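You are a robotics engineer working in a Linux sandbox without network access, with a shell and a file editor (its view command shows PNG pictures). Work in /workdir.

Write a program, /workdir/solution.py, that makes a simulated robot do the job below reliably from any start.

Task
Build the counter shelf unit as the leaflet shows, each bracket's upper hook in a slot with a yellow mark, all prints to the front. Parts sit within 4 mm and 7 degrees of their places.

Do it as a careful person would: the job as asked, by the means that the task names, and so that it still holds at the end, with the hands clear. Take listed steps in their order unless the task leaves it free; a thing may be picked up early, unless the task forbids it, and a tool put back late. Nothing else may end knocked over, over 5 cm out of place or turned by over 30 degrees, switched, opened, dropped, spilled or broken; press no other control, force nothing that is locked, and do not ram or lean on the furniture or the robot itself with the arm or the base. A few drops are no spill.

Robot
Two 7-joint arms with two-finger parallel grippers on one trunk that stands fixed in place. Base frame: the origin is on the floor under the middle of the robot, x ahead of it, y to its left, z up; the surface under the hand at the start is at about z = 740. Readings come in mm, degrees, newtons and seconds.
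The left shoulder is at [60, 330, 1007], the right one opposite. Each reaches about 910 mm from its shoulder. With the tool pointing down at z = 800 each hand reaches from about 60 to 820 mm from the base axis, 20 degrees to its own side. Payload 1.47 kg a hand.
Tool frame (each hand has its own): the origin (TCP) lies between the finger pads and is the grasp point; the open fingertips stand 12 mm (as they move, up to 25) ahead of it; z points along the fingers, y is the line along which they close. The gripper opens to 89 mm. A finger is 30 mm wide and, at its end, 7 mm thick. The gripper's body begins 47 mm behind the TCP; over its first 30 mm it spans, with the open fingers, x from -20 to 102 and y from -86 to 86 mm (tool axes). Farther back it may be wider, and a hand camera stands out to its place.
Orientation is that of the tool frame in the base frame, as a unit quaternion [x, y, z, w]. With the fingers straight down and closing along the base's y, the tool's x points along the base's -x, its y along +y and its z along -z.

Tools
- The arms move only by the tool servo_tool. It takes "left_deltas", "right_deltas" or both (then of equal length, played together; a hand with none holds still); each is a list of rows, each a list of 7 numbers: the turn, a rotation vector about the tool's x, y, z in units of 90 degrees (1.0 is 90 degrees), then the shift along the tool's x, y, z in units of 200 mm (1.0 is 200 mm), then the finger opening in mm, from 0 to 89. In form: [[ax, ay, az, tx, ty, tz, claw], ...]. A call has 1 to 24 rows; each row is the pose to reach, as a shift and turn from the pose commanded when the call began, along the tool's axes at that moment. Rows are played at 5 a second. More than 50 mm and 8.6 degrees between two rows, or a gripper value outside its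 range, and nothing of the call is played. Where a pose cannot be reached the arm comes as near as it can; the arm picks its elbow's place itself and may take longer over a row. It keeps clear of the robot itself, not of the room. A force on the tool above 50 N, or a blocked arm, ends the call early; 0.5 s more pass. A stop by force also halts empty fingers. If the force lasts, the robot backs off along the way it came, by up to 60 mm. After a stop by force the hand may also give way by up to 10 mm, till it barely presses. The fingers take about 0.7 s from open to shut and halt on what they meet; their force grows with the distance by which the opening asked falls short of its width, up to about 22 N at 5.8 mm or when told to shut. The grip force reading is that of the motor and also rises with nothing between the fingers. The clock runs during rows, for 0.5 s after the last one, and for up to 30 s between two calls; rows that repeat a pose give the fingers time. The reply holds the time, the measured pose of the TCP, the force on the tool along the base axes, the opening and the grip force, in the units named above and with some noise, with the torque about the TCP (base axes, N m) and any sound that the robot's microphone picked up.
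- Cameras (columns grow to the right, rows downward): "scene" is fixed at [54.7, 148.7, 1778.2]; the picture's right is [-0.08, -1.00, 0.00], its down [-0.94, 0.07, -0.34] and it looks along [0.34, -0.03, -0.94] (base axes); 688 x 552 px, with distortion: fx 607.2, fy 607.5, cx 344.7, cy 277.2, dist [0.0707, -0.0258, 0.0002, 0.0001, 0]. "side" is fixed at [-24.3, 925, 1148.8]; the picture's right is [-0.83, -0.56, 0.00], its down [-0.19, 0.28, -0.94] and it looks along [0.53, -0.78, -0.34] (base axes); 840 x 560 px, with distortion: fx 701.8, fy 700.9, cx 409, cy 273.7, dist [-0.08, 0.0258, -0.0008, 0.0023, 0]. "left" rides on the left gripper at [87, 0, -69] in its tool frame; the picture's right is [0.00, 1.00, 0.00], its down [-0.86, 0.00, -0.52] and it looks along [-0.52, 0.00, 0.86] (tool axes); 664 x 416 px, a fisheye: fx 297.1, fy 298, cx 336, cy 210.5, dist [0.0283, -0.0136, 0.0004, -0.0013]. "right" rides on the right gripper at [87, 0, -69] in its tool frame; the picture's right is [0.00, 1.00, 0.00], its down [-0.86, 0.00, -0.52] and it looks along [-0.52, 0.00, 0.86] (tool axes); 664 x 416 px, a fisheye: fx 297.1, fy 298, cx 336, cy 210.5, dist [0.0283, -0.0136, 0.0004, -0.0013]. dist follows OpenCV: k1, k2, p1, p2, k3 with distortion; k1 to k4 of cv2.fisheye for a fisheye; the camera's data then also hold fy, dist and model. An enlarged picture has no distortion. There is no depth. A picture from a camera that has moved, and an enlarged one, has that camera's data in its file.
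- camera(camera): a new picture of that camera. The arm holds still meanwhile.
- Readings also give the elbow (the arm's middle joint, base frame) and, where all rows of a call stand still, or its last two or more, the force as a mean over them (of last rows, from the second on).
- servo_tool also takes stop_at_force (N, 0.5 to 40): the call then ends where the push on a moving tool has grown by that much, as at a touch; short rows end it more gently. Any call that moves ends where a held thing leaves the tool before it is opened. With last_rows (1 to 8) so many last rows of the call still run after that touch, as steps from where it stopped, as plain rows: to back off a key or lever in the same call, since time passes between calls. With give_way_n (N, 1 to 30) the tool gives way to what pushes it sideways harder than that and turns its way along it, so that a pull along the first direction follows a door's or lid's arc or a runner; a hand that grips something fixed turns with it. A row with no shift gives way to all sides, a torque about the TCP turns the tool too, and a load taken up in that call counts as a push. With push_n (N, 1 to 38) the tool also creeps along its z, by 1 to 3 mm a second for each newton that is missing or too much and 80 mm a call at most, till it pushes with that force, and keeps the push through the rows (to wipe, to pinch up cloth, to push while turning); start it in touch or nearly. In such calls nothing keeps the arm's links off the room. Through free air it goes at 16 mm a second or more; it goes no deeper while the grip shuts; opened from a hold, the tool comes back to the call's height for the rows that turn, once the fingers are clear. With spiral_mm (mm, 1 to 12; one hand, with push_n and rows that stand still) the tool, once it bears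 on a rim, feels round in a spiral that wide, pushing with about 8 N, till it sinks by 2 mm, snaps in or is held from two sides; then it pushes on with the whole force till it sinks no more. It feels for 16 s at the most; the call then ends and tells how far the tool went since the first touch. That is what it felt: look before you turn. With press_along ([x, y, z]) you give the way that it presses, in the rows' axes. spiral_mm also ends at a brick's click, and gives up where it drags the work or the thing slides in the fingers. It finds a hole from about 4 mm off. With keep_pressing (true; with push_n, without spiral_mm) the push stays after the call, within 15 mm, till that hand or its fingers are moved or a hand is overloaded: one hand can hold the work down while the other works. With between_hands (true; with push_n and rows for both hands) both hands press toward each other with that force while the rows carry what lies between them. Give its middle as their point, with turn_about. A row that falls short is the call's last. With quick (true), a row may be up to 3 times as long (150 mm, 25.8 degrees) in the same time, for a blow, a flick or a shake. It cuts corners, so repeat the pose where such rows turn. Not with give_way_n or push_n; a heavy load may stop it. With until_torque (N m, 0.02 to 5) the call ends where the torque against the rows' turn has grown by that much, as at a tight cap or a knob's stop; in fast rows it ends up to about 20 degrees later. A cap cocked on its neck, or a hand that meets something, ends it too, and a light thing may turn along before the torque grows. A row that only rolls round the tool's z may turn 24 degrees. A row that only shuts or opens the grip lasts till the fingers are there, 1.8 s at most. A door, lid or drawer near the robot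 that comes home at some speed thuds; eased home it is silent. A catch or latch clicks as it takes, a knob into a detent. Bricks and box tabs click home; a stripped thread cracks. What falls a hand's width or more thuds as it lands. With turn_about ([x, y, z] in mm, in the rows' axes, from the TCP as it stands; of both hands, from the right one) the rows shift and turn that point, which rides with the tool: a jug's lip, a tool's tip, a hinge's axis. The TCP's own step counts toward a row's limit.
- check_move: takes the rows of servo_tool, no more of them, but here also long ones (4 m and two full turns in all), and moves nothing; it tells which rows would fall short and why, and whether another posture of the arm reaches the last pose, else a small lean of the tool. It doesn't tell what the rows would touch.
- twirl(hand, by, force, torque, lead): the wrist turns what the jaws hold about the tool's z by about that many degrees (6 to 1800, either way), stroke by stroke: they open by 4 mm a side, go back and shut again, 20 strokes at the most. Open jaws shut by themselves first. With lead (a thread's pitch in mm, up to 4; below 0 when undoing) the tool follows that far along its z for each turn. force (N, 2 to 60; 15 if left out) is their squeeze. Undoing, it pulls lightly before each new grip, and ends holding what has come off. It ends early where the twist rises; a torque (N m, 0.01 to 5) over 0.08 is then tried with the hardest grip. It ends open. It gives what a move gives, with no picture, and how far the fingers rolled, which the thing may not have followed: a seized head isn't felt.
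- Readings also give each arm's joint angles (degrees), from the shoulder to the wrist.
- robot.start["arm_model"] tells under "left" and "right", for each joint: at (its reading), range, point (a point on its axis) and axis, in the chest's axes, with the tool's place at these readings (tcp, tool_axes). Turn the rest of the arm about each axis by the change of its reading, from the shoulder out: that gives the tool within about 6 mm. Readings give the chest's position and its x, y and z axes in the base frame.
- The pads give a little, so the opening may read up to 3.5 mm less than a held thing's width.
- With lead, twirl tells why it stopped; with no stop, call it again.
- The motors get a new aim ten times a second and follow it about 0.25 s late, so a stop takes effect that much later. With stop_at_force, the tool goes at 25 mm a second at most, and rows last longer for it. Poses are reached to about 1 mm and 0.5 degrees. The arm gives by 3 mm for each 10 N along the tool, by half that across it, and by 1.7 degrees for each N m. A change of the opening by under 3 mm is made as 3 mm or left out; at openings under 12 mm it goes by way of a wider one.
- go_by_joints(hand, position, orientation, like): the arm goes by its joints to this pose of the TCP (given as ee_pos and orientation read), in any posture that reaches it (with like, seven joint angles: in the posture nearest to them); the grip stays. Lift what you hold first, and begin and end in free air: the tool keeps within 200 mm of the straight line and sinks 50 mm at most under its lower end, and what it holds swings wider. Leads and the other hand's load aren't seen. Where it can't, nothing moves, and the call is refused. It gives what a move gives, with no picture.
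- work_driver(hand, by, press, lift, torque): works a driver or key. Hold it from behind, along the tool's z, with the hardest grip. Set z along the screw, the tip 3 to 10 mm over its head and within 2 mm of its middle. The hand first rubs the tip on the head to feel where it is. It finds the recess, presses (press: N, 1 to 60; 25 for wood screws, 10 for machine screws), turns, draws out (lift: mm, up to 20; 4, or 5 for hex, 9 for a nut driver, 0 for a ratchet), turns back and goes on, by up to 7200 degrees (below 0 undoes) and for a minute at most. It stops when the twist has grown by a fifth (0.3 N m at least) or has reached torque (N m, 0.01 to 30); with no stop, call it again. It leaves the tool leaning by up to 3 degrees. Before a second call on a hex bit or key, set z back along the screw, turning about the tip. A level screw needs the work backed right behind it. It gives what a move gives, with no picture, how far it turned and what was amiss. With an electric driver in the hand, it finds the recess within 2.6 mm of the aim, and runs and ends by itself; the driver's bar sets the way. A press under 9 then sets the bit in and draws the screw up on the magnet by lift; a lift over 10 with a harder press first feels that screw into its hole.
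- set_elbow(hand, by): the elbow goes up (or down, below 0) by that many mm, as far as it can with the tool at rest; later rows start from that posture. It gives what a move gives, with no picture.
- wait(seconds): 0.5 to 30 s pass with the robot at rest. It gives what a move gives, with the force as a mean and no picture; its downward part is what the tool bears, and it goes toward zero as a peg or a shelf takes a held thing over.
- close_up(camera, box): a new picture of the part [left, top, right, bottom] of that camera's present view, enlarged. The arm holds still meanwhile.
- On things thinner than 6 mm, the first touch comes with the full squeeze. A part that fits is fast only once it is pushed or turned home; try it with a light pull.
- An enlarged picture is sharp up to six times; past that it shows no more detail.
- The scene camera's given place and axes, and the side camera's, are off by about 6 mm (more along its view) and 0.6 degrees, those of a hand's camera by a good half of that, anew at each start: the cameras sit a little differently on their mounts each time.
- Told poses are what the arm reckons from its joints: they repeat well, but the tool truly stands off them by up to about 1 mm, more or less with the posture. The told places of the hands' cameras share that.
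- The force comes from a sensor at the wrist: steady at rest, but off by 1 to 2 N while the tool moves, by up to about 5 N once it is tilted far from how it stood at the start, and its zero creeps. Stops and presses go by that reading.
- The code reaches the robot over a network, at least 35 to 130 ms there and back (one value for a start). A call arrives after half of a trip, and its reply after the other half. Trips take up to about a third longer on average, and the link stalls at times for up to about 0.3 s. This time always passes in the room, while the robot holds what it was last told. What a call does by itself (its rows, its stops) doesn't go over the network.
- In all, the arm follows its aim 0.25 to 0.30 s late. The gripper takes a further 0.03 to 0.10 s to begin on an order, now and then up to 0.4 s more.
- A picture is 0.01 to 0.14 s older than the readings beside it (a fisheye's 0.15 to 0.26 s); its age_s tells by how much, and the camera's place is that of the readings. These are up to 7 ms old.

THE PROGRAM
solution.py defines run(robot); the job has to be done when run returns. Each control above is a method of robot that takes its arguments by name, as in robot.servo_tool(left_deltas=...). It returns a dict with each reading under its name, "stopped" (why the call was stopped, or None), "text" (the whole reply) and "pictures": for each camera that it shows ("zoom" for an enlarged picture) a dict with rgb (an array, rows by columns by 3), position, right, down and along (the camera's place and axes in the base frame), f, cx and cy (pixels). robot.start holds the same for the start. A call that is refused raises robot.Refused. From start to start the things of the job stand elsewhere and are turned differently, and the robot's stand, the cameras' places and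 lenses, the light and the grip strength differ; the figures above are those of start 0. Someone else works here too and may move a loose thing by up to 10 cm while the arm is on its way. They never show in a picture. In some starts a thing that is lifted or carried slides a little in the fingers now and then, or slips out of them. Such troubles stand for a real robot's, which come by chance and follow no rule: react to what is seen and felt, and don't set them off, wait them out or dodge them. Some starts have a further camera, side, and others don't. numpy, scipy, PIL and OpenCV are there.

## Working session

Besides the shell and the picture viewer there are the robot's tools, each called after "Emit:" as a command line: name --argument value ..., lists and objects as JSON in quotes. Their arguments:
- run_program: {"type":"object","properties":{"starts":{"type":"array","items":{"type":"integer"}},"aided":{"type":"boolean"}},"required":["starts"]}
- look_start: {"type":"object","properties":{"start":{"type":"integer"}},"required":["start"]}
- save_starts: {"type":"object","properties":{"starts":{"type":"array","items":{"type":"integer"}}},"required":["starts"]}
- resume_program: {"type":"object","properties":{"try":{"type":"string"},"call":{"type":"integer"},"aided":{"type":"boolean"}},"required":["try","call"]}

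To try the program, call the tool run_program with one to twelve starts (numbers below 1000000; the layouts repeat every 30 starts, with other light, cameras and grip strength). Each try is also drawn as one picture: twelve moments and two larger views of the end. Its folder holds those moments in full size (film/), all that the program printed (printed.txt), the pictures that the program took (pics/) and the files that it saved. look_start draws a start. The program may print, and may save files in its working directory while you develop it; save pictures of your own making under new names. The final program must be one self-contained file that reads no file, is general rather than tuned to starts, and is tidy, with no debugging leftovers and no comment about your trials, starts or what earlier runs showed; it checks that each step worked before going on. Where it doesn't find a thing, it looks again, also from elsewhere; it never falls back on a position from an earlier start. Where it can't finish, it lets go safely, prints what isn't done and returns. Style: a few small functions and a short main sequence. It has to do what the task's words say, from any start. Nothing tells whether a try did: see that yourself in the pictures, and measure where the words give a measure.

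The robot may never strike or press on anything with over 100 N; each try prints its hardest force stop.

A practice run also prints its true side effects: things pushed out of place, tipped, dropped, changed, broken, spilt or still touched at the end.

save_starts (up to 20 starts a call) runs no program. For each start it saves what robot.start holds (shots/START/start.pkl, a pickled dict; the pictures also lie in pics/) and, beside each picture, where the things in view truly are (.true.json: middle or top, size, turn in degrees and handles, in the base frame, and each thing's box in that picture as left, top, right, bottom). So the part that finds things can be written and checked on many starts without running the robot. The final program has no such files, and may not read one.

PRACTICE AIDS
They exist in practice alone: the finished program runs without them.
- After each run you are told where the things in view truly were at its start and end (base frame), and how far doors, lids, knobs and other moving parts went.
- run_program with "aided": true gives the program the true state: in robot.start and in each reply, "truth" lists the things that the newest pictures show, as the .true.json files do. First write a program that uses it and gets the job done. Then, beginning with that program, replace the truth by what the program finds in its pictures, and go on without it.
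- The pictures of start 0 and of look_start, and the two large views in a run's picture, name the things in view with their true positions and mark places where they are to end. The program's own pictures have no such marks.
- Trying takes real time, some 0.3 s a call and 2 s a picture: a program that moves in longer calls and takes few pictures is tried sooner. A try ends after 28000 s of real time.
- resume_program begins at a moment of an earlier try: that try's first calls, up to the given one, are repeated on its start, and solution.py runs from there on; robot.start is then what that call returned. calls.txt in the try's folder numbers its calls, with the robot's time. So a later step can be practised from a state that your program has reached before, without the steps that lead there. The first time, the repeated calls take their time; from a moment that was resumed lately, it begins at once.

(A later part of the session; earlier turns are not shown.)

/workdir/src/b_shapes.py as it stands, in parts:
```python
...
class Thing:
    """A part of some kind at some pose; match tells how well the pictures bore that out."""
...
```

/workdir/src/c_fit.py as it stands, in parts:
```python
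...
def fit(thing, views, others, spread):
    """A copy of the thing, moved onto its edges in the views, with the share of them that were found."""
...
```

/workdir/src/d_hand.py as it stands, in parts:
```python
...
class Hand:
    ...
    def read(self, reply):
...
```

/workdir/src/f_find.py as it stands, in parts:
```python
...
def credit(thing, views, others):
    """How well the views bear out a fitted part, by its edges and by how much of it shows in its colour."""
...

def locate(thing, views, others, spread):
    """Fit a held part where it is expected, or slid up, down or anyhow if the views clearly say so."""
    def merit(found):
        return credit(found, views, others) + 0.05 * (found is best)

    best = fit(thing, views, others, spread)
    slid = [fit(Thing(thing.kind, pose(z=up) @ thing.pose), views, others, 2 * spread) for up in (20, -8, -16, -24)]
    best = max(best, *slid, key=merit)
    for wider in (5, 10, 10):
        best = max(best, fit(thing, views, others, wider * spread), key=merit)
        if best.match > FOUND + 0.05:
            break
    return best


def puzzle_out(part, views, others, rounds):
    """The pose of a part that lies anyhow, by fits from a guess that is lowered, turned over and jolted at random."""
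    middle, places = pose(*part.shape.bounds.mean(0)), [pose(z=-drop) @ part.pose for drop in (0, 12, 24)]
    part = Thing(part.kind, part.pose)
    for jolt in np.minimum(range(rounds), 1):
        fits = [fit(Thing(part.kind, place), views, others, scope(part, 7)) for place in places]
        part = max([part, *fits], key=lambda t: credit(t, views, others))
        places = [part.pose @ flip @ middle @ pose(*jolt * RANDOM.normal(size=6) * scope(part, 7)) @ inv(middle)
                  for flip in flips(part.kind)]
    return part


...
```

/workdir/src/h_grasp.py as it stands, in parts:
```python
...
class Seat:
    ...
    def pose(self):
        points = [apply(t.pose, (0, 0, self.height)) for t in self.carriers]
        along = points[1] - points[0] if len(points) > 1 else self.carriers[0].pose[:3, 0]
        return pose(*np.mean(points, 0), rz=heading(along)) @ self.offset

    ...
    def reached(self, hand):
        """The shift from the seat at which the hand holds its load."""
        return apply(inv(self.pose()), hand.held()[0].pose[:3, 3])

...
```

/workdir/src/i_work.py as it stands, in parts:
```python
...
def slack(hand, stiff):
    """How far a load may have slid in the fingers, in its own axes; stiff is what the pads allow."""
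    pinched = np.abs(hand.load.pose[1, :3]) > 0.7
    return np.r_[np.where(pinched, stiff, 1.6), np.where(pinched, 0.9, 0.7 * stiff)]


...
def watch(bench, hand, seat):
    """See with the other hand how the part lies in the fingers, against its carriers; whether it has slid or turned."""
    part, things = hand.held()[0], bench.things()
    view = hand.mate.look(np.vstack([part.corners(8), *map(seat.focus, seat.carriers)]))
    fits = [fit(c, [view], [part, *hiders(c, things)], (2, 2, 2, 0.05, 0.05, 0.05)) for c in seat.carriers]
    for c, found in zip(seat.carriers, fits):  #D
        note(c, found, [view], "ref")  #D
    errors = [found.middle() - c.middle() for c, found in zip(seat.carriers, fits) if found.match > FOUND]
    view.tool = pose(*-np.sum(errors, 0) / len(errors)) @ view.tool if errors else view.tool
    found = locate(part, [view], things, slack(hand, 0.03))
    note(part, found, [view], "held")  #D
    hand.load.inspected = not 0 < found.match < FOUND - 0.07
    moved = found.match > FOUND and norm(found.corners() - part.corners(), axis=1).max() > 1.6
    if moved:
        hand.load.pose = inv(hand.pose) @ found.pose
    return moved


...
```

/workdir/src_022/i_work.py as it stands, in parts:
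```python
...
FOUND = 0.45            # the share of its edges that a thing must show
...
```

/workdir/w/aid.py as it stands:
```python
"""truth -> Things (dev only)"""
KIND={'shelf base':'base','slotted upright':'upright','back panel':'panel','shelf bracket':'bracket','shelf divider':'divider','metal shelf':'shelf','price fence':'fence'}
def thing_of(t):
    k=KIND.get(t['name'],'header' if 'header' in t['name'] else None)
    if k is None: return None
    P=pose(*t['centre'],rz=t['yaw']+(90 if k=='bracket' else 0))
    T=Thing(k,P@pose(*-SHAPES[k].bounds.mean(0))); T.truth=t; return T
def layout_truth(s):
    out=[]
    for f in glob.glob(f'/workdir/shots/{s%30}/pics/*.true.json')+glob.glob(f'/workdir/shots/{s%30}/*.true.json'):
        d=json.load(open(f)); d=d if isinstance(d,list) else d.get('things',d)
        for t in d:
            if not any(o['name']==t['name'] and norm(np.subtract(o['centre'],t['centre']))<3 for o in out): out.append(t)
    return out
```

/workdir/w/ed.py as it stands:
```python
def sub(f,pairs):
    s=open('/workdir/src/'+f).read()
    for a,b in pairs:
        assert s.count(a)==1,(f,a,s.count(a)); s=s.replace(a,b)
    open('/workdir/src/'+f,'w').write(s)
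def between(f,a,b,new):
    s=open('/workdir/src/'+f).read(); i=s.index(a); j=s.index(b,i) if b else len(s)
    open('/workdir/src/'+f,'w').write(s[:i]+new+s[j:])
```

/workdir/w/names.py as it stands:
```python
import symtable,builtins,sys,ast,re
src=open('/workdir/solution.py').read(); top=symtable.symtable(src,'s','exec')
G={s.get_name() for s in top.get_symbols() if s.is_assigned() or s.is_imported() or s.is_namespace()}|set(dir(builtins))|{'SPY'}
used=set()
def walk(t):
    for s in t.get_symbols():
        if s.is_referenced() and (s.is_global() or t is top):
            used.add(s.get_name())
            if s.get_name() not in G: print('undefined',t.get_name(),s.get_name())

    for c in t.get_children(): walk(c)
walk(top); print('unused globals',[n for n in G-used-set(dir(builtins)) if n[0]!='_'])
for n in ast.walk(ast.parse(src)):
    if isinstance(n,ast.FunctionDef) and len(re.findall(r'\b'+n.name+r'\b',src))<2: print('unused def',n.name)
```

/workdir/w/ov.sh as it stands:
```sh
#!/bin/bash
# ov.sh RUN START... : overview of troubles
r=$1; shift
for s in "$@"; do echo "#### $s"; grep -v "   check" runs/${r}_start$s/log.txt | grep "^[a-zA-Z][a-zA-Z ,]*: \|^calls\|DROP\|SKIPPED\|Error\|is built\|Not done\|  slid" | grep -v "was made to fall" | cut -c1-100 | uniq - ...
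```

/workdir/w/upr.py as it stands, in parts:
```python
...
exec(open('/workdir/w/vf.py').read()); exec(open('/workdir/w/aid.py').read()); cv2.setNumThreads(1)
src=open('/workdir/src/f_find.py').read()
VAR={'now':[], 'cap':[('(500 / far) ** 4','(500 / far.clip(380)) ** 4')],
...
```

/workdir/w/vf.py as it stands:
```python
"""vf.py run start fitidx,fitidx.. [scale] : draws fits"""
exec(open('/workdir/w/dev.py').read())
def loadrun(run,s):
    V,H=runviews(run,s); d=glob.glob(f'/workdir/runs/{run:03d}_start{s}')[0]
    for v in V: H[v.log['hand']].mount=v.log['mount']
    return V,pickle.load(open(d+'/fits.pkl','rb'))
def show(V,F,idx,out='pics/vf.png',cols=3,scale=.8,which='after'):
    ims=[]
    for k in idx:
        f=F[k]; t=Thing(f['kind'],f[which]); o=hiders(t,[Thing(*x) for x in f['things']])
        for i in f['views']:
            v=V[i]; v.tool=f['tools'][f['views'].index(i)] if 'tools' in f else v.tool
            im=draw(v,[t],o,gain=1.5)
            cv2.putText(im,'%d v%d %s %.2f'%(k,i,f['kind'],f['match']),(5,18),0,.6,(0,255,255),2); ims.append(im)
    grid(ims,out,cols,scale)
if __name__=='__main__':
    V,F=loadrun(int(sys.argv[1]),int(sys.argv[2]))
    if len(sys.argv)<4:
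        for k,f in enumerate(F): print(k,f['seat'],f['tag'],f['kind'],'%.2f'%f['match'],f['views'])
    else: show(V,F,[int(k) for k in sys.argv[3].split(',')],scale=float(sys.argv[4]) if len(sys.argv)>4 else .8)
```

```bash
cd /workdir && cat > /tmp/e3.py <<'E'
exec(open('/workdir/w/ed.py').read())
between('f_find.py','def locate(','def puzzle_out','''def locate(thing, views, others, spread, lifts=()):
    """Fit a held part where it is expected or, if the views clearly say so, about so much higher or far off."""
    def merit(found):
        return credit(found, views, others) + 0.06 * (found is best)

    best = fit(thing, views, others, spread)
    best = max([best, *(fit(Thing(thing.kind, pose(z=up) @ thing.pose), views, others, 2 * spread) for up in lifts)], key=merit)
    for wider in (5, 10, 10):
        best = max(best, fit(thing, views, others, wider * spread), key=merit)
        if best.match > FOUND + 0.05:
            break
    return best


''')
sub('i_work.py',[('''    found = locate(part, [view], things, slack(hand, 0.03))
''','''    lifts = [up for up in (20, -8, -16, -24) if part.kind == "upright" and seat.reached(hand)[2] + up > -8]
    found = locate(part, [view], things, slack(hand, 0.03), lifts)
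''')])
E
python3 /tmp/e3.py; ./b.sh dev; python3 w/names.py; cat w/x10.py; cat b.sh; cat src/e_plan.py
```

```text
2129 solution.py
unused globals []
unused def __getattr__

# ---- practice harness: let parts fall early in the carry, to exercise the recovery
_DROP={'plan':None,'rng':None,'odds':{'upright':.2,'fence':.25,'panel':.25,'divider':.25,'bracket':.2,'shelf':.2,'header':.5}}
_play0=Hand.play
def _play(self,path,claw=None,**o):
    p=_DROP['plan']
    if p and self.load and claw is None and len(path)>1:
        lift='stop_at_force' in o
        if lift and p[0]=='carry': return _play0(self,path,claw,**o)
        _DROP['plan']=None; k=min(p[1],len(path)-1,21)
        steps=[vector(inv(self.pose)@q) for q in path[:k+2]]
        rows=[[*(s[3:]/90),*(s[:3]/200),0 if i<k else min(89,self.grasp.width+9)] for i,s in enumerate(steps)]
        kind,self.load=self.load.kind,None; self.claw=rows[-1][-1]
        self.call('servo_tool',**{self.name+'_deltas':rows},**o); self.call('wait',seconds=1.0)
        print('  DROP',kind,p,self.pose[:3,3].round())
        raise Lost(f'the {kind} was made to fall')
    return _play0(self,path,claw,**o)
Hand.play=_play
_fill0=fill
def fill(bench,seat):
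    if _DROP['rng'] is None:
        b=bench.built[0].middle(); _DROP['rng']=np.random.default_rng(int(abs(bench.hands[0].mount[0])*1e6))
        if any(norm(b[:2]-q)<6 for q in QUIET): _DROP['odds']=dict.fromkeys(_DROP['odds'],0)
    r=_DROP['rng']; _DROP['plan']=None
    if r.random()<_DROP['odds'][seat.kind]: _DROP['plan']=('lift',int(r.integers(7,13))) if r.random()<.3 else ('carry',int(r.integers(1,11)))
    try: _fill0(bench,seat)
    except Trouble as t:
        if seat.kind not in('fence','divider'): raise
        print('SKIPPED: ',seat.name); _DROP['plan']=None; PARTS[seat.kind]-=1; stand_down(bench)
        for x in [x for x in bench.loose if x.kind==seat.kind and not at_rest(x)]: bench.loose.remove(x); bench.fixed.append(x)
QUIET=[]
#!/bin/bash
# b.sh x1  -> experiment build; b.sh dev -> full + recorder; b.sh -> final (lines ending in #D dropped)
cd /workdir
if [ -z "$1" ]; then cat src/*.py | grep -v '#D$' > solution.py
elif [ "$1" = dev ]; then cat src/*.py w/rec.py > solution.py
else cat src/*.py w/$1.py w/rec.py > solution.py; fi
python3 -c "import ast;ast.parse(open('/workdir/solution.py').read())"; wc -l solution.py

# ---------------------------------------------------------------- keeping clear

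def skin(boxes, spacing=9.0):
    """Points all over the faces of the boxes."""
    points = []
    for low, high in boxes:
        axes = [np.linspace(a, b, int((b - a) / spacing) + 2) for a, b in zip(low, high)]
        grid = np.stack(np.meshgrid(*axes), -1).reshape(-1, 3)
        points.append(grid[((grid == low) | (grid == high)).any(1)])
    return np.vstack(points)


LIMB = skin([box(42, 42, 42)], 14)


class Relief:
    """How high the things stand over each spot of the table, widened by a few margins."""

    MARGINS, CELL, CORNER = (0, 3, 10, 24), 2.0, np.array([-100.0, -900.0])

    def __init__(self, things, area, floor, afloat):
        """Outside the area, where nothing is known, the margins stand tall.  Afloat are points in the air."""
        blocks = [apply(t.pose, list(itertools.product(*block.T))) for t in things for block in t.shape.boxes]
        heights, known = np.full((900, 650), TABLE, np.float32), np.zeros((900, 650), np.uint8)
        for corners in sorted(blocks, key=lambda c: c[:, 2].max()):
            cv2.fillConvexPoly(heights, self.outline(corners), float(corners[:, 2].max()))
        cv2.fillConvexPoly(known, self.outline(area), 1)
        feared = np.float32(np.maximum(heights, np.where(cv2.dilate(known, np.ones((61, 61))), floor, max(floor, TABLE + 170))))
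        self.layers = np.stack([heights] + [cv2.dilate(feared, cv2.getStructuringElement(cv2.MORPH_ELLIPSE, (m | 1, m | 1))) + m
                                            for m in self.MARGINS[1:]])
        self.afloat = None if afloat is None else KDTree(afloat)
        self.brink = min((corners[:, 0].min() for corners in blocks), default=0)

    def outline(self, points):
        return cv2.convexHull(np.rint((points[:, :2] - self.CORNER) / self.CELL).astype(np.int32))

    def headroom(self, points):
        """For each margin, how high the points are above it."""
        x, y = np.moveaxis(np.rint((points[..., :2] - self.CORNER) / self.CELL).astype(int), -1, 0)
        return points[..., 2] - self.layers[:, y.clip(0, 899), x.clip(0, 649)]

    def crowding(self, points):
        """For each row of points, how many of the margins it breaks."""
        broken = (self.headroom(points) < 0).any(-1)
        if self.afloat:
            broken |= self.afloat.query(points, distance_upper_bound=40)[0].min(-1) < np.c_[list(self.MARGINS)] + 10
        return broken.sum(0)


@functools.cache
def bare_hand(claw, spared=4):
    """The skin of a hand and the plane on which its pads shut, without so much of the fingertips."""
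    fingers = skin([*finger_boxes(claw), box(15, 0, (-20, fingertip(claw)))], 7)
    return np.vstack([skin(BODY), fingers[fingers[:, 2] < fingertip(claw) - spared]])


def strain(hand, path):
    """How awkward the poses are for the arm: 0 easy, 1 just possible."""
    wrist, _, stretch, bend, _, roll = hand.posture(path)
    path = np.reshape(path, (-1, 4, 4))
    links = np.stack([wrist, *(path[:, :3, 3] - back * path[:, :3, 2] for back in (80, 247))])
    gap = norm(links[..., :2] - hand.shoulder[:2] * [1, -1], axis=-1).min(0)
    return np.max([(stretch - 560) / 78, (215 - stretch) / 50, (45 - bend) / 25, (bend - 130) / 25, (roll - 55) / 60,
                   (260 - gap) / 60, 0 * gap], 0)


def skeleton(hand, path):
    """For each pose, points along the arm from the shoulder to the fingers."""
    path = np.reshape(path, (-1, 4, 4))
    wrist, elbow = hand.posture(path)[:2]
    joints = np.stack([0 * wrist + hand.shoulder, elbow, wrist, path[:, :3, 3] - 247 * path[:, :3, 2], path[:, :3, 3]], 1)
    return np.concatenate([joints[:, 1:] + share * (joints[:, :-1] - joints[:, 1:]) for share in (0, 0.25, 0.5, 0.75)], 1)


def arm_gap(hand, path, mate_path):
    """For each pose, how near the arm comes to the other arm at any of that one's poses."""
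    return norm(skeleton(hand, path)[:, :, None] - skeleton(hand.mate, mate_path).reshape(-1, 3), axis=-1).min((1, 2))


def crowding(hand, path, points, relief):
    """How many margins the hand and the forearm break at each pose."""
    path = np.reshape(path, (-1, 4, 4))
    wrist, elbow = hand.posture(path)[:2]
    limb = np.concatenate([(wrist + k * (elbow - wrist))[:, None] + LIMB for k in (0, 0.2, 0.4)], 1)
    body = points @ path[:, :3, :3].transpose(0, 2, 1) + path[:, None, :3, 3]
    return relief.crowding(np.concatenate([body, limb], 1))


def winding(hand, path):
    """The wrist's spin along a path that starts where the hand is."""
    spin = np.unwrap(hand.posture([hand.pose, *path])[4], period=360)
    return spin + 360 * np.round((hand.side * hand.joints[6] - spin[0]) / 360)


def route(hand, goal, relief):
    """A short path to the goal that the arm can follow, clear of all things; a load is kept well over the table."""
    points, ends = hand.points(), (np.r_[hand.pose[:3, 3], 0], np.r_[goal[:3, 3], 1])
    turn = min((Turn(hand.pose, goal, k) for k in (0, -1, 1)),
               key=lambda t: max(abs(winding(hand, t.path(ends, 45))[-1]), 185))
    limit = max(1.0, *strain(hand, [hand.pose, goal])) + 0.03
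    berth = min(220, *arm_gap(hand, [hand.pose, goal], hand.mate.pose)) - 5

    def cost(stops):
        path = turn.path([ends[0], *stops, ends[1]], 22)
        spin = np.abs(winding(hand, path))
        awkward = (strain(hand, path) - limit).clip(0).sum() + (spin - max(185, spin[0], spin[-1])).clip(0).sum() / 20
        awkward += (berth - arm_gap(hand, path, hand.mate.pose)).clip(0).sum() / 50
        broken = crowding(hand, path, points, relief)
        broken[0] = min(broken[0], 2)
        risky = np.array([0, 40, 400, 2000 if broken[-1] == 3 else 1e4, 1e4])[broken] + 0.3 * bool(hand.load) * (relief.brink + 110 - path[:, 0, 3]).clip(0)
        return 22 * len(path) + risky.sum() + (1e4 + 1e3 * awkward) * (awkward > 0)

    top = max(ends[0][2], ends[1][2])
    tries = [np.array([[*ends[0][:2], top + up, 0], [*ends[1][:2], top + up, 1]]) for up in (0, 40, 90, 160, 240)]
    tries = [np.linspace(*ends, 4)[1:3]] + tries
    ranked = sorted(((cost(stops), k) for k, stops in enumerate(tries)))
    for attempt in range(400):
        best = tries[ranked[0][1]]
        if ranked[0][0] < 22 * len(turn.path([ends[0], *best, ends[1]], 22)) + 100 + 5 * attempt:
            break
        stops = tries[ranked[RANDOM.integers(min(4, len(ranked)))][1]]
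        stops = stops + RANDOM.normal(size=(2, 4)) * [1, 1, 0.6, 0.004] * RANDOM.choice([15, 50, 120])
        tries.append(stops.clip([180, -620, TABLE, 0], [900, 640, 1300, 1]))
        ranked = sorted(ranked + [(cost(tries[-1]), len(tries) - 1)])
    if ranked[0][0] >= 1e4:
        raise Trouble("no free path")
    return turn.path([ends[0], *tries[ranked[0][1]], ends[1]], 45)
```

```bash
cd /workdir && cp -r src old/src_043 && OMP_NUM_THREADS=1 timeout 500 python3 w/mock.py 7 | tail -1; ./b.sh dev
```

```text
7 5  uR uR uL uL fL fL pL pL pL pL bR bR bR bR sL sL sL fL fL dR dR dL dL bR bR bL bL sL fL fL dL dL dL dL hL hL calls 1044 rows 4472 strain 0.99 203s
2129 solution.py
```

Emit:
run_program --starts '[262,263,264,265,266,267,268,269,270,271,272]' --aided false

```text
start 262: the program ran to its end; ended at 2194 s after 1533 calls; force stops 0; side effects: none; picture: runs/043_start262/film.png
truly, at the start (base frame, mm): shelf base middle [544.0, 214.0, 761.0], turned 62.0 degrees; slotted upright middle [659.0, 12.0, 856.0], turned -73.0 degrees; back panel middle [417.0, -47.0, 794.0], turned -90.0 degrees; slotted upright middle [602.0, -58.0, 856.0], turned 133.0 degrees; back panel middle [472.0, -47.0, 794.0], turned -90.0 degrees; shelf bracket middle [294.0, 295.0, 765.0], turned -86.0 degrees; shelf divider middle [305.0, 327.0, 764.0], turned 4.0 degrees; shelf bracket middle [298.0, 233.0, 765.0], turned -86.0 degrees; shelf divider middle [309.0, 266.0, 764.0], turned 4.0 degrees; metal shelf middle [309.0, 486.0, 757.0], turned -82.0 degrees; price fence middle [322.0, -47.0, 761.0], turned -90.0 degrees; shelf bracket middle [302.0, 171.0, 765.0], turned -86.0 degrees; shelf divider middle [313.0, 204.0, 764.0], turned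 4.0 degrees; shelf bracket middle [306.0, 110.0, 765.0], turned -86.0 degrees; shelf divider middle [317.0, 142.0, 764.0], turned 4.0 degrees; metal shelf middle [463.0, 508.0, 757.0], turned -89.0 degrees
truly, at the end (base frame, mm): shelf base middle [544.0, 214.0, 761.0], turned 62.0 degrees; slotted upright middle [551.0, 329.0, 864.0], turned 62.0 degrees; back panel middle [502.0, 237.0, 831.0], turned 62.0 degrees; slotted upright middle [453.0, 143.0, 864.0], turned 62.0 degrees; back panel middle [503.0, 235.0, 928.0], turned -117.0 degrees; shelf bracket middle [596.0, 306.0, 924.0], turned 62.0 degrees; shelf divider middle [534.0, 179.0, 883.0], turned -28.0 degrees; shelf bracket middle [498.0, 120.0, 924.0], turned 62.0 degrees; shelf divider middle [566.0, 241.0, 883.0], turned -28.0 degrees; metal shelf middle [555.0, 208.0, 950.0], turned 62.0 degrees; price fence middle [594.0, 188.0, 778.0], turned 62.0 degrees; shelf bracket middle [497.0, 120.0, 836.0], turned 62.0 degrees; shelf divider middle [536.0, 179.0, 971.0], turned -28.0 degrees; shelf bracket middle [595.0, 306.0, 836.0], turned 62.0 degrees; shelf divider middle [569.0, 240.0, 971.0], turned 152.0 degrees; metal shelf middle [553.0, 209.0, 862.0], turned 62.0 degrees

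start 263: the program ran to its end; ended at 2554 s after 1735 calls; force stops 0; side effects: none; picture: runs/043_start263/film.png
truly, at the start (base frame, mm): shelf base middle [610.0, 66.0, 761.0], turned -76.0 degrees; slotted upright middle [818.0, -182.0, 856.0], turned 105.0 degrees; back panel middle [480.0, -200.0, 794.0], turned -91.0 degrees; slotted upright middle [737.0, -195.0, 856.0], turned 48.0 degrees; back panel middle [535.0, -201.0, 794.0], turned -91.0 degrees; shelf bracket middle [389.0, 135.0, 765.0], turned -101.0 degrees; shelf divider middle [408.0, 163.0, 764.0], turned -11.0 degrees; shelf bracket middle [377.0, 74.0, 765.0], turned -101.0 degrees; shelf divider middle [396.0, 103.0, 764.0], turned -11.0 degrees; metal shelf middle [356.0, 335.0, 757.0], turned -82.0 degrees; price fence middle [385.0, -199.0, 761.0], turned -91.0 degrees; shelf bracket middle [365.0, 13.0, 765.0], turned -101.0 degrees; shelf divider middle [384.0, 42.0, 764.0], turned -11.0 degrees; shelf bracket middle [353.0, -47.0, 765.0], turned -101.0 degrees; shelf divider middle [372.0, -19.0, 764.0], turned -11.0 degrees; metal shelf middle [484.0, 342.0, 757.0], turned -92.0 degrees
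truly, at the end (base frame, mm): shelf base middle [610.0, 66.0, 761.0], turned -76.0 degrees; slotted upright middle [682.0, -25.0, 864.0], turned -76.0 degrees; back panel middle [656.0, 76.0, 831.0], turned -76.0 degrees; slotted upright middle [630.0, 179.0, 864.0], turned -76.0 degrees; back panel middle [655.0, 77.0, 928.0], turned -76.0 degrees; shelf bracket middle [582.0, 167.0, 836.0], turned -76.0 degrees; shelf divider middle [610.0, 29.0, 971.0], turned 14.0 degrees; shelf bracket middle [634.0, -37.0, 836.0], turned -76.0 degrees; shelf divider middle [594.0, 96.0, 971.0], turned 14.0 degrees; metal shelf middle [600.0, 63.0, 862.0], turned -76.0 degrees; price fence middle [560.0, 52.0, 876.0], turned -76.0 degrees; shelf bracket middle [633.0, -37.0, 924.0], turned -75.0 degrees; shelf divider middle [611.0, 30.0, 883.0], turned -166.0 degrees; shelf bracket middle [581.0, 166.0, 924.0], turned -75.0 degrees; shelf divider middle [594.0, 98.0, 883.0], turned -166.0 degrees; metal shelf middle [599.0, 61.0, 950.0], turned -76.0 degrees

start 264: the program ran to its end; ended at 2619 s after 1776 calls; force stops 0; side effects: none; picture: runs/043_start264/film.png
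truly, at the start (base frame, mm): shelf base middle [516.0, 164.0, 761.0], turned -89.0 degrees; slotted upright middle [616.0, 24.0, 856.0], turned 94.0 degrees; back panel middle [407.0, -102.0, 794.0], turned -89.0 degrees; slotted upright middle [605.0, -116.0, 856.0], turned -97.0 degrees; back panel middle [462.0, -101.0, 794.0], turned -89.0 degrees; shelf bracket middle [324.0, 242.0, 765.0], turned -85.0 degrees; shelf divider middle [334.0, 274.0, 764.0], turned 5.0 degrees; shelf bracket middle [330.0, 180.0, 765.0], turned -85.0 degrees; shelf divider middle [340.0, 212.0, 764.0], turned 5.0 degrees; metal shelf middle [284.0, 450.0, 757.0], turned -91.0 degrees; price fence middle [311.0, -104.0, 761.0], turned -89.0 degrees; shelf bracket middle [336.0, 118.0, 765.0], turned -85.0 degrees; shelf divider middle [346.0, 151.0, 764.0], turned 5.0 degrees; shelf bracket middle [341.0, 56.0, 765.0], turned -85.0 degrees; shelf divider middle [351.0, 89.0, 764.0], turned 5.0 degrees; metal shelf middle [406.0, 433.0, 757.0], turned -83.0 degrees
truly, at the end (base frame, mm): shelf base middle [516.0, 164.0, 761.0], turned -89.0 degrees; slotted upright middle [562.0, 270.0, 864.0], turned -89.0 degrees; back panel middle [563.0, 165.0, 831.0], turned 91.0 degrees; slotted upright middle [564.0, 60.0, 864.0], turned -89.0 degrees; back panel middle [562.0, 164.0, 928.0], turned 91.0 degrees; shelf bracket middle [511.0, 270.0, 924.0], turned -89.0 degrees; shelf divider middle [507.0, 129.0, 971.0], turned -180.0 degrees; shelf bracket middle [515.0, 59.0, 836.0], turned -89.0 degrees; shelf divider middle [508.0, 129.0, 883.0], turned 1.0 degrees; metal shelf middle [505.0, 164.0, 950.0], turned -90.0 degrees; price fence middle [459.0, 164.0, 778.0], turned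 -89.0 degrees; shelf bracket middle [512.0, 269.0, 836.0], turned -89.0 degrees; shelf divider middle [507.0, 198.0, 971.0], turned -180.0 degrees; shelf bracket middle [514.0, 59.0, 924.0], turned -89.0 degrees; shelf divider middle [508.0, 199.0, 883.0], turned -180.0 degrees; metal shelf middle [505.0, 164.0, 862.0], turned -90.0 degrees

start 265: the program ran to its end; ended at 2286 s after 1521 calls; force stops 0; side effects: none; picture: runs/043_start265/film.png
truly, at the start (base frame, mm): shelf base middle [589.0, 150.0, 761.0], turned -179.0 degrees; slotted upright middle [593.0, 13.0, 856.0], turned -143.0 degrees; back panel middle [481.0, -143.0, 794.0], turned -92.0 degrees; slotted upright middle [740.0, -150.0, 856.0], turned 110.0 degrees; back panel middle [536.0, -145.0, 794.0], turned -92.0 degrees; shelf bracket middle [344.0, 215.0, 765.0], turned -83.0 degrees; shelf divider middle [354.0, 248.0, 764.0], turned 7.0 degrees; shelf bracket middle [351.0, 153.0, 765.0], turned -83.0 degrees; shelf divider middle [361.0, 186.0, 764.0], turned 7.0 degrees; metal shelf middle [379.0, 400.0, 757.0], turned -90.0 degrees; price fence middle [385.0, -139.0, 761.0], turned -92.0 degrees; shelf bracket middle [359.0, 92.0, 765.0], turned -83.0 degrees; shelf divider middle [368.0, 124.0, 764.0], turned 7.0 degrees; shelf bracket middle [366.0, 30.0, 765.0], turned -83.0 degrees; shelf divider middle [375.0, 63.0, 764.0], turned 7.0 degrees; metal shelf middle [507.0, 404.0, 757.0], turned -95.0 degrees
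truly, at the end (base frame, mm): shelf base middle [589.0, 150.0, 761.0], turned -179.0 degrees; slotted upright middle [695.0, 104.0, 864.0], turned -179.0 degrees; back panel middle [590.0, 102.0, 831.0], turned 1.0 degrees; slotted upright middle [485.0, 101.0, 864.0], turned -179.0 degrees; back panel middle [589.0, 104.0, 928.0], turned 1.0 degrees; shelf bracket middle [485.0, 152.0, 924.0], turned -180.0 degrees; shelf divider middle [625.0, 159.0, 883.0], turned 91.0 degrees; shelf bracket middle [695.0, 154.0, 924.0], turned -180.0 degrees; shelf divider middle [625.0, 160.0, 971.0], turned 90.0 degrees; metal shelf middle [590.0, 162.0, 950.0], turned -179.0 degrees; price fence middle [589.0, 206.0, 778.0], turned -179.0 degrees; shelf bracket middle [484.0, 151.0, 836.0], turned -179.0 degrees; shelf divider middle [555.0, 159.0, 971.0], turned -90.0 degrees; shelf bracket middle [694.0, 153.0, 836.0], turned -179.0 degrees; shelf divider middle [556.0, 157.0, 883.0], turned -89.0 degrees; metal shelf middle [590.0, 161.0, 862.0], turned -179.0 degrees

start 266: the program ran to its end; ended at 2089 s after 1466 calls; force stops 0; side effects: none; picture: runs/043_start266/film.png
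truly, at the start (base frame, mm): shelf base middle [537.0, 109.0, 761.0], turned 20.0 degrees; slotted upright middle [267.0, -142.0, 856.0], turned -75.0 degrees; back panel middle [480.0, -182.0, 794.0], turned -91.0 degrees; slotted upright middle [644.0, -205.0, 856.0], turned 111.0 degrees; back panel middle [535.0, -183.0, 794.0], turned -91.0 degrees; shelf bracket middle [291.0, 152.0, 765.0], turned -91.0 degrees; shelf divider middle [305.0, 183.0, 764.0], turned -1.0 degrees; shelf bracket middle [289.0, 90.0, 765.0], turned -91.0 degrees; shelf divider middle [303.0, 121.0, 764.0], turned -1.0 degrees; metal shelf middle [307.0, 340.0, 757.0], turned -78.0 degrees; price fence middle [385.0, -180.0, 761.0], turned -91.0 degrees; shelf bracket middle [288.0, 28.0, 765.0], turned -91.0 degrees; shelf divider middle [302.0, 59.0, 764.0], turned -1.0 degrees; shelf bracket middle [286.0, -34.0, 765.0], turned -91.0 degrees; shelf divider middle [300.0, -3.0, 764.0], turned -1.0 degrees; metal shelf middle [444.0, 359.0, 757.0], turned -91.0 degrees
truly, at the end (base frame, mm): shelf base middle [537.0, 109.0, 761.0], turned 20.0 degrees; slotted upright middle [422.0, 118.0, 864.0], turned 20.0 degrees; back panel middle [521.0, 154.0, 831.0], turned -160.0 degrees; slotted upright middle [620.0, 189.0, 864.0], turned 20.0 degrees; back panel middle [522.0, 153.0, 928.0], turned 20.0 degrees; shelf bracket middle [440.0, 71.0, 924.0], turned 20.0 degrees; shelf divider middle [508.0, 92.0, 883.0], turned 110.0 degrees; shelf bracket middle [438.0, 71.0, 836.0], turned 20.0 degrees; shelf divider middle [573.0, 113.0, 971.0], turned 110.0 degrees; metal shelf middle [540.0, 98.0, 950.0], turned 20.0 degrees; price fence middle [555.0, 62.0, 877.0], turned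 20.0 degrees; shelf bracket middle [637.0, 142.0, 924.0], turned 20.0 degrees; shelf divider middle [507.0, 89.0, 971.0], turned 110.0 degrees; shelf bracket middle [636.0, 142.0, 836.0], turned 20.0 degrees; shelf divider middle [574.0, 115.0, 883.0], turned -70.0 degrees; metal shelf middle [541.0, 100.0, 862.0], turned 20.0 degrees

start 267: the program ran to its end; ended at 2251 s after 1445 calls; force stops 0; side effects: none; picture: runs/043_start267/film.png
truly, at the start (base frame, mm): shelf base middle [504.0, 218.0, 761.0], turned -90.0 degrees; slotted upright middle [648.0, 70.0, 856.0], turned 77.0 degrees; back panel middle [400.0, -48.0, 794.0], turned -86.0 degrees; slotted upright middle [602.0, 26.0, 856.0], turned 0.0 degrees; back panel middle [455.0, -44.0, 794.0], turned -86.0 degrees; shelf bracket middle [313.0, 287.0, 765.0], turned -89.0 degrees; shelf divider middle [326.0, 319.0, 764.0], turned 1.0 degrees; shelf bracket middle [315.0, 225.0, 765.0], turned -89.0 degrees; shelf divider middle [327.0, 257.0, 764.0], turned 1.0 degrees; metal shelf middle [329.0, 468.0, 757.0], turned -90.0 degrees; price fence middle [305.0, -55.0, 761.0], turned -86.0 degrees; shelf bracket middle [316.0, 163.0, 765.0], turned -89.0 degrees; shelf divider middle [328.0, 195.0, 764.0], turned 1.0 degrees; shelf bracket middle [317.0, 101.0, 765.0], turned -89.0 degrees; shelf divider middle [330.0, 133.0, 764.0], turned 1.0 degrees; metal shelf middle [462.0, 496.0, 757.0], turned -98.0 degrees
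truly, at the end (base frame, mm): shelf base middle [504.0, 218.0, 761.0], turned -90.0 degrees; slotted upright middle [551.0, 112.0, 864.0], turned -90.0 degrees; back panel middle [551.0, 217.0, 831.0], turned 90.0 degrees; slotted upright middle [550.0, 322.0, 864.0], turned -90.0 degrees; back panel middle [549.0, 218.0, 928.0], turned 90.0 degrees; shelf bracket middle [500.0, 323.0, 924.0], turned -90.0 degrees; shelf divider middle [495.0, 183.0, 971.0], turned -180.0 degrees; shelf bracket middle [500.0, 112.0, 924.0], turned -90.0 degrees; shelf divider middle [495.0, 253.0, 971.0], turned 180.0 degrees; metal shelf middle [492.0, 218.0, 950.0], turned -90.0 degrees; price fence middle [447.0, 217.0, 778.0], turned -90.0 degrees; shelf bracket middle [501.0, 113.0, 836.0], turned -90.0 degrees; shelf divider middle [497.0, 183.0, 883.0], turned -180.0 degrees; shelf bracket middle [501.0, 322.0, 836.0], turned -90.0 degrees; shelf divider middle [497.0, 253.0, 883.0], turned -180.0 degrees; metal shelf middle [494.0, 218.0, 862.0], turned -90.0 degrees

start 268: the program ran to its end; ended at 3171 s after 2121 calls; force stops 0; side effects: none; picture: runs/043_start268/film.png
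truly, at the start (base frame, mm): shelf base middle [710.0, 115.0, 761.0], turned -83.0 degrees; slotted upright middle [826.0, 130.0, 856.0], turned -97.0 degrees; back panel middle [618.0, -147.0, 794.0], turned -90.0 degrees; slotted upright middle [854.0, -179.0, 856.0], turned -32.0 degrees; back panel middle [673.0, -147.0, 794.0], turned -90.0 degrees; shelf bracket middle [501.0, 212.0, 765.0], turned -88.0 degrees; shelf divider middle [513.0, 244.0, 764.0], turned 2.0 degrees; shelf bracket middle [503.0, 150.0, 765.0], turned -88.0 degrees; shelf divider middle [515.0, 182.0, 764.0], turned 2.0 degrees; metal shelf middle [507.0, 406.0, 757.0], turned -89.0 degrees; price fence middle [522.0, -147.0, 761.0], turned -90.0 degrees; shelf bracket middle [506.0, 88.0, 765.0], turned -88.0 degrees; shelf divider middle [518.0, 120.0, 764.0], turned 2.0 degrees; shelf bracket middle [508.0, 26.0, 765.0], turned -88.0 degrees; shelf divider middle [520.0, 58.0, 764.0], turned 2.0 degrees; metal shelf middle [667.0, 397.0, 757.0], turned -94.0 degrees
truly, at the end (base frame, mm): shelf base middle [662.0, 135.0, 761.0], turned -84.0 degrees; slotted upright middle [719.0, 35.0, 864.0], turned -84.0 degrees; back panel middle [709.0, 139.0, 831.0], turned -84.0 degrees; slotted upright middle [697.0, 244.0, 864.0], turned -84.0 degrees; back panel middle [707.0, 140.0, 928.0], turned -84.0 degrees; shelf bracket middle [670.0, 30.0, 836.0], turned -84.0 degrees; shelf divider middle [513.0, 244.0, 764.0], turned 2.0 degrees; shelf bracket middle [669.0, 31.0, 924.0], turned -84.0 degrees; shelf divider middle [515.0, 182.0, 764.0], turned 2.0 degrees; metal shelf middle [650.0, 134.0, 950.0], turned -84.0 degrees; price fence middle [610.0, 129.0, 877.0], turned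 -84.0 degrees; shelf bracket middle [647.0, 239.0, 924.0], turned -84.0 degrees; shelf divider middle [659.0, 99.0, 883.0], turned -174.0 degrees; shelf bracket middle [648.0, 239.0, 836.0], turned -84.0 degrees; shelf divider middle [651.0, 169.0, 883.0], turned -174.0 degrees; metal shelf middle [651.0, 133.0, 862.0], turned -84.0 degrees

start 269: the program ran to its end; ended at 2382 s after 1578 calls; force stops 0; side effects: none; picture: runs/043_start269/film.png
truly, at the start (base frame, mm): shelf base middle [493.0, 102.0, 761.0], turned -87.0 degrees; slotted upright middle [590.0, -233.0, 856.0], turned 33.0 degrees; back panel middle [403.0, -156.0, 794.0], turned -89.0 degrees; slotted upright middle [623.0, -18.0, 856.0], turned 107.0 degrees; back panel middle [458.0, -155.0, 794.0], turned -89.0 degrees; shelf bracket middle [307.0, 188.0, 765.0], turned -94.0 degrees; shelf divider middle [322.0, 219.0, 764.0], turned -4.0 degrees; shelf bracket middle [303.0, 126.0, 765.0], turned -94.0 degrees; shelf divider middle [318.0, 157.0, 764.0], turned -4.0 degrees; metal shelf middle [315.0, 381.0, 757.0], turned -101.0 degrees; price fence middle [308.0, -158.0, 761.0], turned -89.0 degrees; shelf bracket middle [299.0, 64.0, 765.0], turned -94.0 degrees; shelf divider middle [314.0, 95.0, 764.0], turned -4.0 degrees; shelf bracket middle [295.0, 2.0, 765.0], turned -94.0 degrees; shelf divider middle [310.0, 33.0, 764.0], turned -4.0 degrees; metal shelf middle [468.0, 386.0, 757.0], turned -96.0 degrees
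truly, at the end (base frame, mm): shelf base middle [493.0, 102.0, 761.0], turned -87.0 degrees; slotted upright middle [545.0, -1.0, 864.0], turned -87.0 degrees; back panel middle [541.0, 103.0, 831.0], turned -87.0 degrees; slotted upright middle [535.0, 209.0, 864.0], turned -87.0 degrees; back panel middle [539.0, 103.0, 928.0], turned 93.0 degrees; shelf bracket middle [495.0, -3.0, 924.0], turned -87.0 degrees; shelf divider middle [484.0, 137.0, 883.0], turned 3.0 degrees; shelf bracket middle [486.0, 207.0, 836.0], turned -87.0 degrees; shelf divider middle [487.0, 67.0, 883.0], turned -177.0 degrees; metal shelf middle [483.0, 101.0, 950.0], turned -87.0 degrees; price fence middle [437.0, 100.0, 778.0], turned -87.0 degrees; shelf bracket middle [496.0, -3.0, 836.0], turned -87.0 degrees; shelf divider middle [488.0, 65.0, 971.0], turned 3.0 degrees; shelf bracket middle [485.0, 207.0, 924.0], turned -87.0 degrees; shelf divider middle [484.0, 137.0, 971.0], turned -177.0 degrees; metal shelf middle [483.0, 101.0, 862.0], turned -88.0 degrees

start 270: the program ran to its end; ended at 2334 s after 1566 calls; force stops 0; side effects: none; picture: runs/043_start270/film.png
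truly, at the start (base frame, mm): shelf base middle [544.0, 154.0, 761.0], turned 8.0 degrees; slotted upright middle [651.0, -86.0, 856.0], turned 101.0 degrees; back panel middle [418.0, -147.0, 794.0], turned -90.0 degrees; slotted upright middle [655.0, -214.0, 856.0], turned -4.0 degrees; back panel middle [473.0, -147.0, 794.0], turned -90.0 degrees; shelf bracket middle [303.0, 199.0, 765.0], turned -95.0 degrees; shelf divider middle [318.0, 230.0, 764.0], turned -5.0 degrees; shelf bracket middle [298.0, 137.0, 765.0], turned -95.0 degrees; shelf divider middle [313.0, 168.0, 764.0], turned -5.0 degrees; metal shelf middle [292.0, 381.0, 757.0], turned -94.0 degrees; price fence middle [322.0, -147.0, 761.0], turned -90.0 degrees; shelf bracket middle [293.0, 76.0, 765.0], turned -95.0 degrees; shelf divider middle [308.0, 106.0, 764.0], turned -5.0 degrees; shelf bracket middle [288.0, 14.0, 765.0], turned -95.0 degrees; shelf divider middle [303.0, 44.0, 764.0], turned -5.0 degrees; metal shelf middle [460.0, 406.0, 757.0], turned -91.0 degrees
truly, at the end (base frame, mm): shelf base middle [544.0, 154.0, 761.0], turned 8.0 degrees; slotted upright middle [642.0, 216.0, 864.0], turned 8.0 degrees; back panel middle [537.0, 200.0, 928.0], turned -172.0 degrees; slotted upright middle [434.0, 186.0, 864.0], turned 8.0 degrees; back panel middle [537.0, 201.0, 831.0], turned 8.0 degrees; shelf bracket middle [441.0, 136.0, 924.0], turned 9.0 degrees; shelf divider middle [580.0, 151.0, 971.0], turned 99.0 degrees; shelf bracket middle [441.0, 137.0, 836.0], turned 8.0 degrees; shelf divider middle [512.0, 141.0, 971.0], turned 99.0 degrees; metal shelf middle [547.0, 143.0, 950.0], turned 9.0 degrees; price fence middle [553.0, 98.0, 778.0], turned 8.0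 degrees; shelf bracket middle [649.0, 166.0, 924.0], turned 9.0 degrees; shelf divider middle [580.0, 152.0, 883.0], turned -81.0 degrees; shelf bracket middle [649.0, 167.0, 836.0], turned 8.0 degrees; shelf divider middle [511.0, 141.0, 883.0], turned -81.0 degrees; metal shelf middle [546.0, 144.0, 862.0], turned 9.0 degrees

start 271: the program ran to its end; ended at 2258 s after 1577 calls; force stops 0; side effects: none; picture: runs/043_start271/film.png
truly, at the start (base frame, mm): shelf base middle [545.0, 181.0, 761.0], turned -180.0 degrees; slotted upright middle [627.0, -48.0, 856.0], turned -117.0 degrees; back panel middle [416.0, -143.0, 794.0], turned -95.0 degrees; slotted upright middle [677.0, -144.0, 856.0], turned 54.0 degrees; back panel middle [471.0, -148.0, 794.0], turned -95.0 degrees; shelf bracket middle [316.0, 197.0, 765.0], turned -91.0 degrees; shelf divider middle [329.0, 228.0, 764.0], turned -1.0 degrees; shelf bracket middle [315.0, 135.0, 765.0], turned -91.0 degrees; shelf divider middle [329.0, 166.0, 764.0], turned -1.0 degrees; metal shelf middle [306.0, 399.0, 757.0], turned -100.0 degrees; price fence middle [321.0, -136.0, 761.0], turned -95.0 degrees; shelf bracket middle [314.0, 73.0, 765.0], turned -91.0 degrees; shelf divider middle [328.0, 104.0, 764.0], turned -1.0 degrees; shelf bracket middle [313.0, 11.0, 765.0], turned -91.0 degrees; shelf divider middle [327.0, 42.0, 764.0], turned -1.0 degrees; metal shelf middle [479.0, 380.0, 757.0], turned -87.0 degrees
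truly, at the end (base frame, mm): shelf base middle [545.0, 181.0, 761.0], turned -180.0 degrees; slotted upright middle [650.0, 135.0, 864.0], turned -180.0 degrees; back panel middle [546.0, 134.0, 831.0], turned 0.0 degrees; slotted upright middle [440.0, 134.0, 864.0], turned -180.0 degrees; back panel middle [546.0, 136.0, 928.0], turned -180.0 degrees; shelf bracket middle [441.0, 185.0, 924.0], turned 180.0 degrees; shelf divider middle [509.0, 190.0, 971.0], turned -90.0 degrees; shelf bracket middle [651.0, 185.0, 924.0], turned 180.0 degrees; shelf divider middle [580.0, 190.0, 971.0], turned -90.0 degrees; metal shelf middle [545.0, 193.0, 950.0], turned -180.0 degrees; price fence middle [546.0, 238.0, 778.0], turned -180.0 degrees; shelf bracket middle [440.0, 184.0, 836.0], turned 180.0 degrees; shelf divider middle [510.0, 189.0, 883.0], turned -90.0 degrees; shelf bracket middle [650.0, 184.0, 836.0], turned -180.0 degrees; shelf divider middle [580.0, 189.0, 883.0], turned 90.0 degrees; metal shelf middle [546.0, 192.0, 862.0], turned 180.0 degrees

start 272: the program ran to its end; ended at 3554 s after 2379 calls; force stops 0; side effects: none; picture: runs/043_start272/film.png
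truly, at the start (base frame, mm): shelf base middle [488.0, 205.0, 761.0], turned -92.0 degrees; slotted upright middle [622.0, 0.0, 856.0], turned 4.0 degrees; back panel middle [408.0, -47.0, 794.0], turned -88.0 degrees; slotted upright middle [602.0, 139.0, 856.0], turned -124.0 degrees; back panel middle [463.0, -45.0, 794.0], turned -88.0 degrees; shelf bracket middle [312.0, 299.0, 765.0], turned -94.0 degrees; shelf divider middle [327.0, 330.0, 764.0], turned -4.0 degrees; shelf bracket middle [307.0, 238.0, 765.0], turned -94.0 degrees; shelf divider middle [323.0, 268.0, 764.0], turned -4.0 degrees; metal shelf middle [296.0, 486.0, 757.0], turned -96.0 degrees; price fence middle [313.0, -50.0, 761.0], turned -88.0 degrees; shelf bracket middle [303.0, 176.0, 765.0], turned -94.0 degrees; shelf divider middle [318.0, 206.0, 764.0], turned -4.0 degrees; shelf bracket middle [299.0, 114.0, 765.0], turned -94.0 degrees; shelf divider middle [314.0, 144.0, 764.0], turned -4.0 degrees; metal shelf middle [427.0, 489.0, 757.0], turned -92.0 degrees
truly, at the end (base frame, mm): shelf base middle [488.0, 205.0, 761.0], turned -92.0 degrees; slotted upright middle [532.0, 99.0, 864.0], turned -92.0 degrees; back panel middle [535.0, 204.0, 831.0], turned 88.0 degrees; slotted upright middle [538.0, 309.0, 864.0], turned -92.0 degrees; back panel middle [534.0, 205.0, 928.0], turned 88.0 degrees; shelf bracket middle [488.0, 311.0, 924.0], turned -92.0 degrees; shelf divider middle [480.0, 171.0, 883.0], turned 178.0 degrees; shelf bracket middle [482.0, 101.0, 924.0], turned -92.0 degrees; shelf divider middle [482.0, 240.0, 971.0], turned 179.0 degrees; metal shelf middle [478.0, 206.0, 950.0], turned -92.0 degrees; price fence middle [432.0, 207.0, 778.0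], turned -92.0 degrees; shelf bracket middle [489.0, 310.0, 836.0], turned -92.0 degrees; shelf divider middle [479.0, 170.0, 971.0], turned 179.0 degrees; shelf bracket middle [483.0, 100.0, 836.0], turned -92.0 degrees; shelf divider middle [483.0, 241.0, 883.0], turned 178.0 degrees; metal shelf middle [478.0, 206.0, 862.0], turned -92.0 degrees
```

```bash
cd /workdir; w/ov.sh 043 262 263 264 265 266 267 268 269 270 271 272 | cut -c1-200 | uniq -c; OMP_NUM_THREADS=1 python3 w/prints.py 43
```

```text
      1 #### 262
      1 The shelf unit is built.
      1 calls 1533 sim 2193.5 real 2824 cpu 276
      1 #### 263
      1 upper fence: the fence slipped from the fingers
      1 upper left divider: the divider slipped from the fingers
      1 The shelf unit is built.
      1 calls 1735 sim 2554.0 real 3175 cpu 402
      1 #### 264
      1 left upright: the upright slipped from the fingers
      1 lower left divider: the divider slipped from the fingers
      1 upper fence: the fence slipped from the fingers
      1 The shelf unit is built.
      1 calls 1776 sim 2619.2 real 3348 cpu 541
      1 #### 265
      1 The shelf unit is built.
      1 calls 1521 sim 2286.4 real 2885 cpu 309
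      1 #### 266
      1 The shelf unit is built.
      1 calls 1466 sim 2089.0 real 2628 cpu 257
      1 #### 267
      1 The shelf unit is built.
      1 calls 1445 sim 2251.2 real 2779 cpu 271
      1 #### 268
      1 upper fence: the fingers did not get round the fence
      1 6 upper fence: the fence is not where it was
      1 upper fence: the fence is not between the fingers
      1 4 upper fence: the fence is not where it was
      1 Not done, as the upper fence could not be set. Still to be set: 1 x fence, 2 x divider, 1 x header.
      1 calls 2121 sim 3170.8 real 3570 cpu 577
      1 #### 269
      1 lower shelf: the shelf slipped from the fingers
      1 The shelf unit is built.
      1 calls 1578 sim 2382.1 real 2929 cpu 331
      1 #### 270
      1 upper shelf: the arm cannot get there
      1 The shelf unit is built.
      1 calls 1566 sim 2333.6 real 2922 cpu 309
      1 #### 271
      1 The shelf unit is built.
      1 calls 1577 sim 2258.4 real 2759 cpu 254
      1 #### 272
      1 upper panel: the panel slipped from the fingers
      1 upper panel: the panel did not come free
      1 upper left divider: no divider is within reach
      1 2 upper left divider: the divider is not between the fingers
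      1 7 upper right divider: no divider is within reach
      1 The shelf unit is built.
      1 calls 2379 sim 3554.3 real 4521 cpu 1069
```

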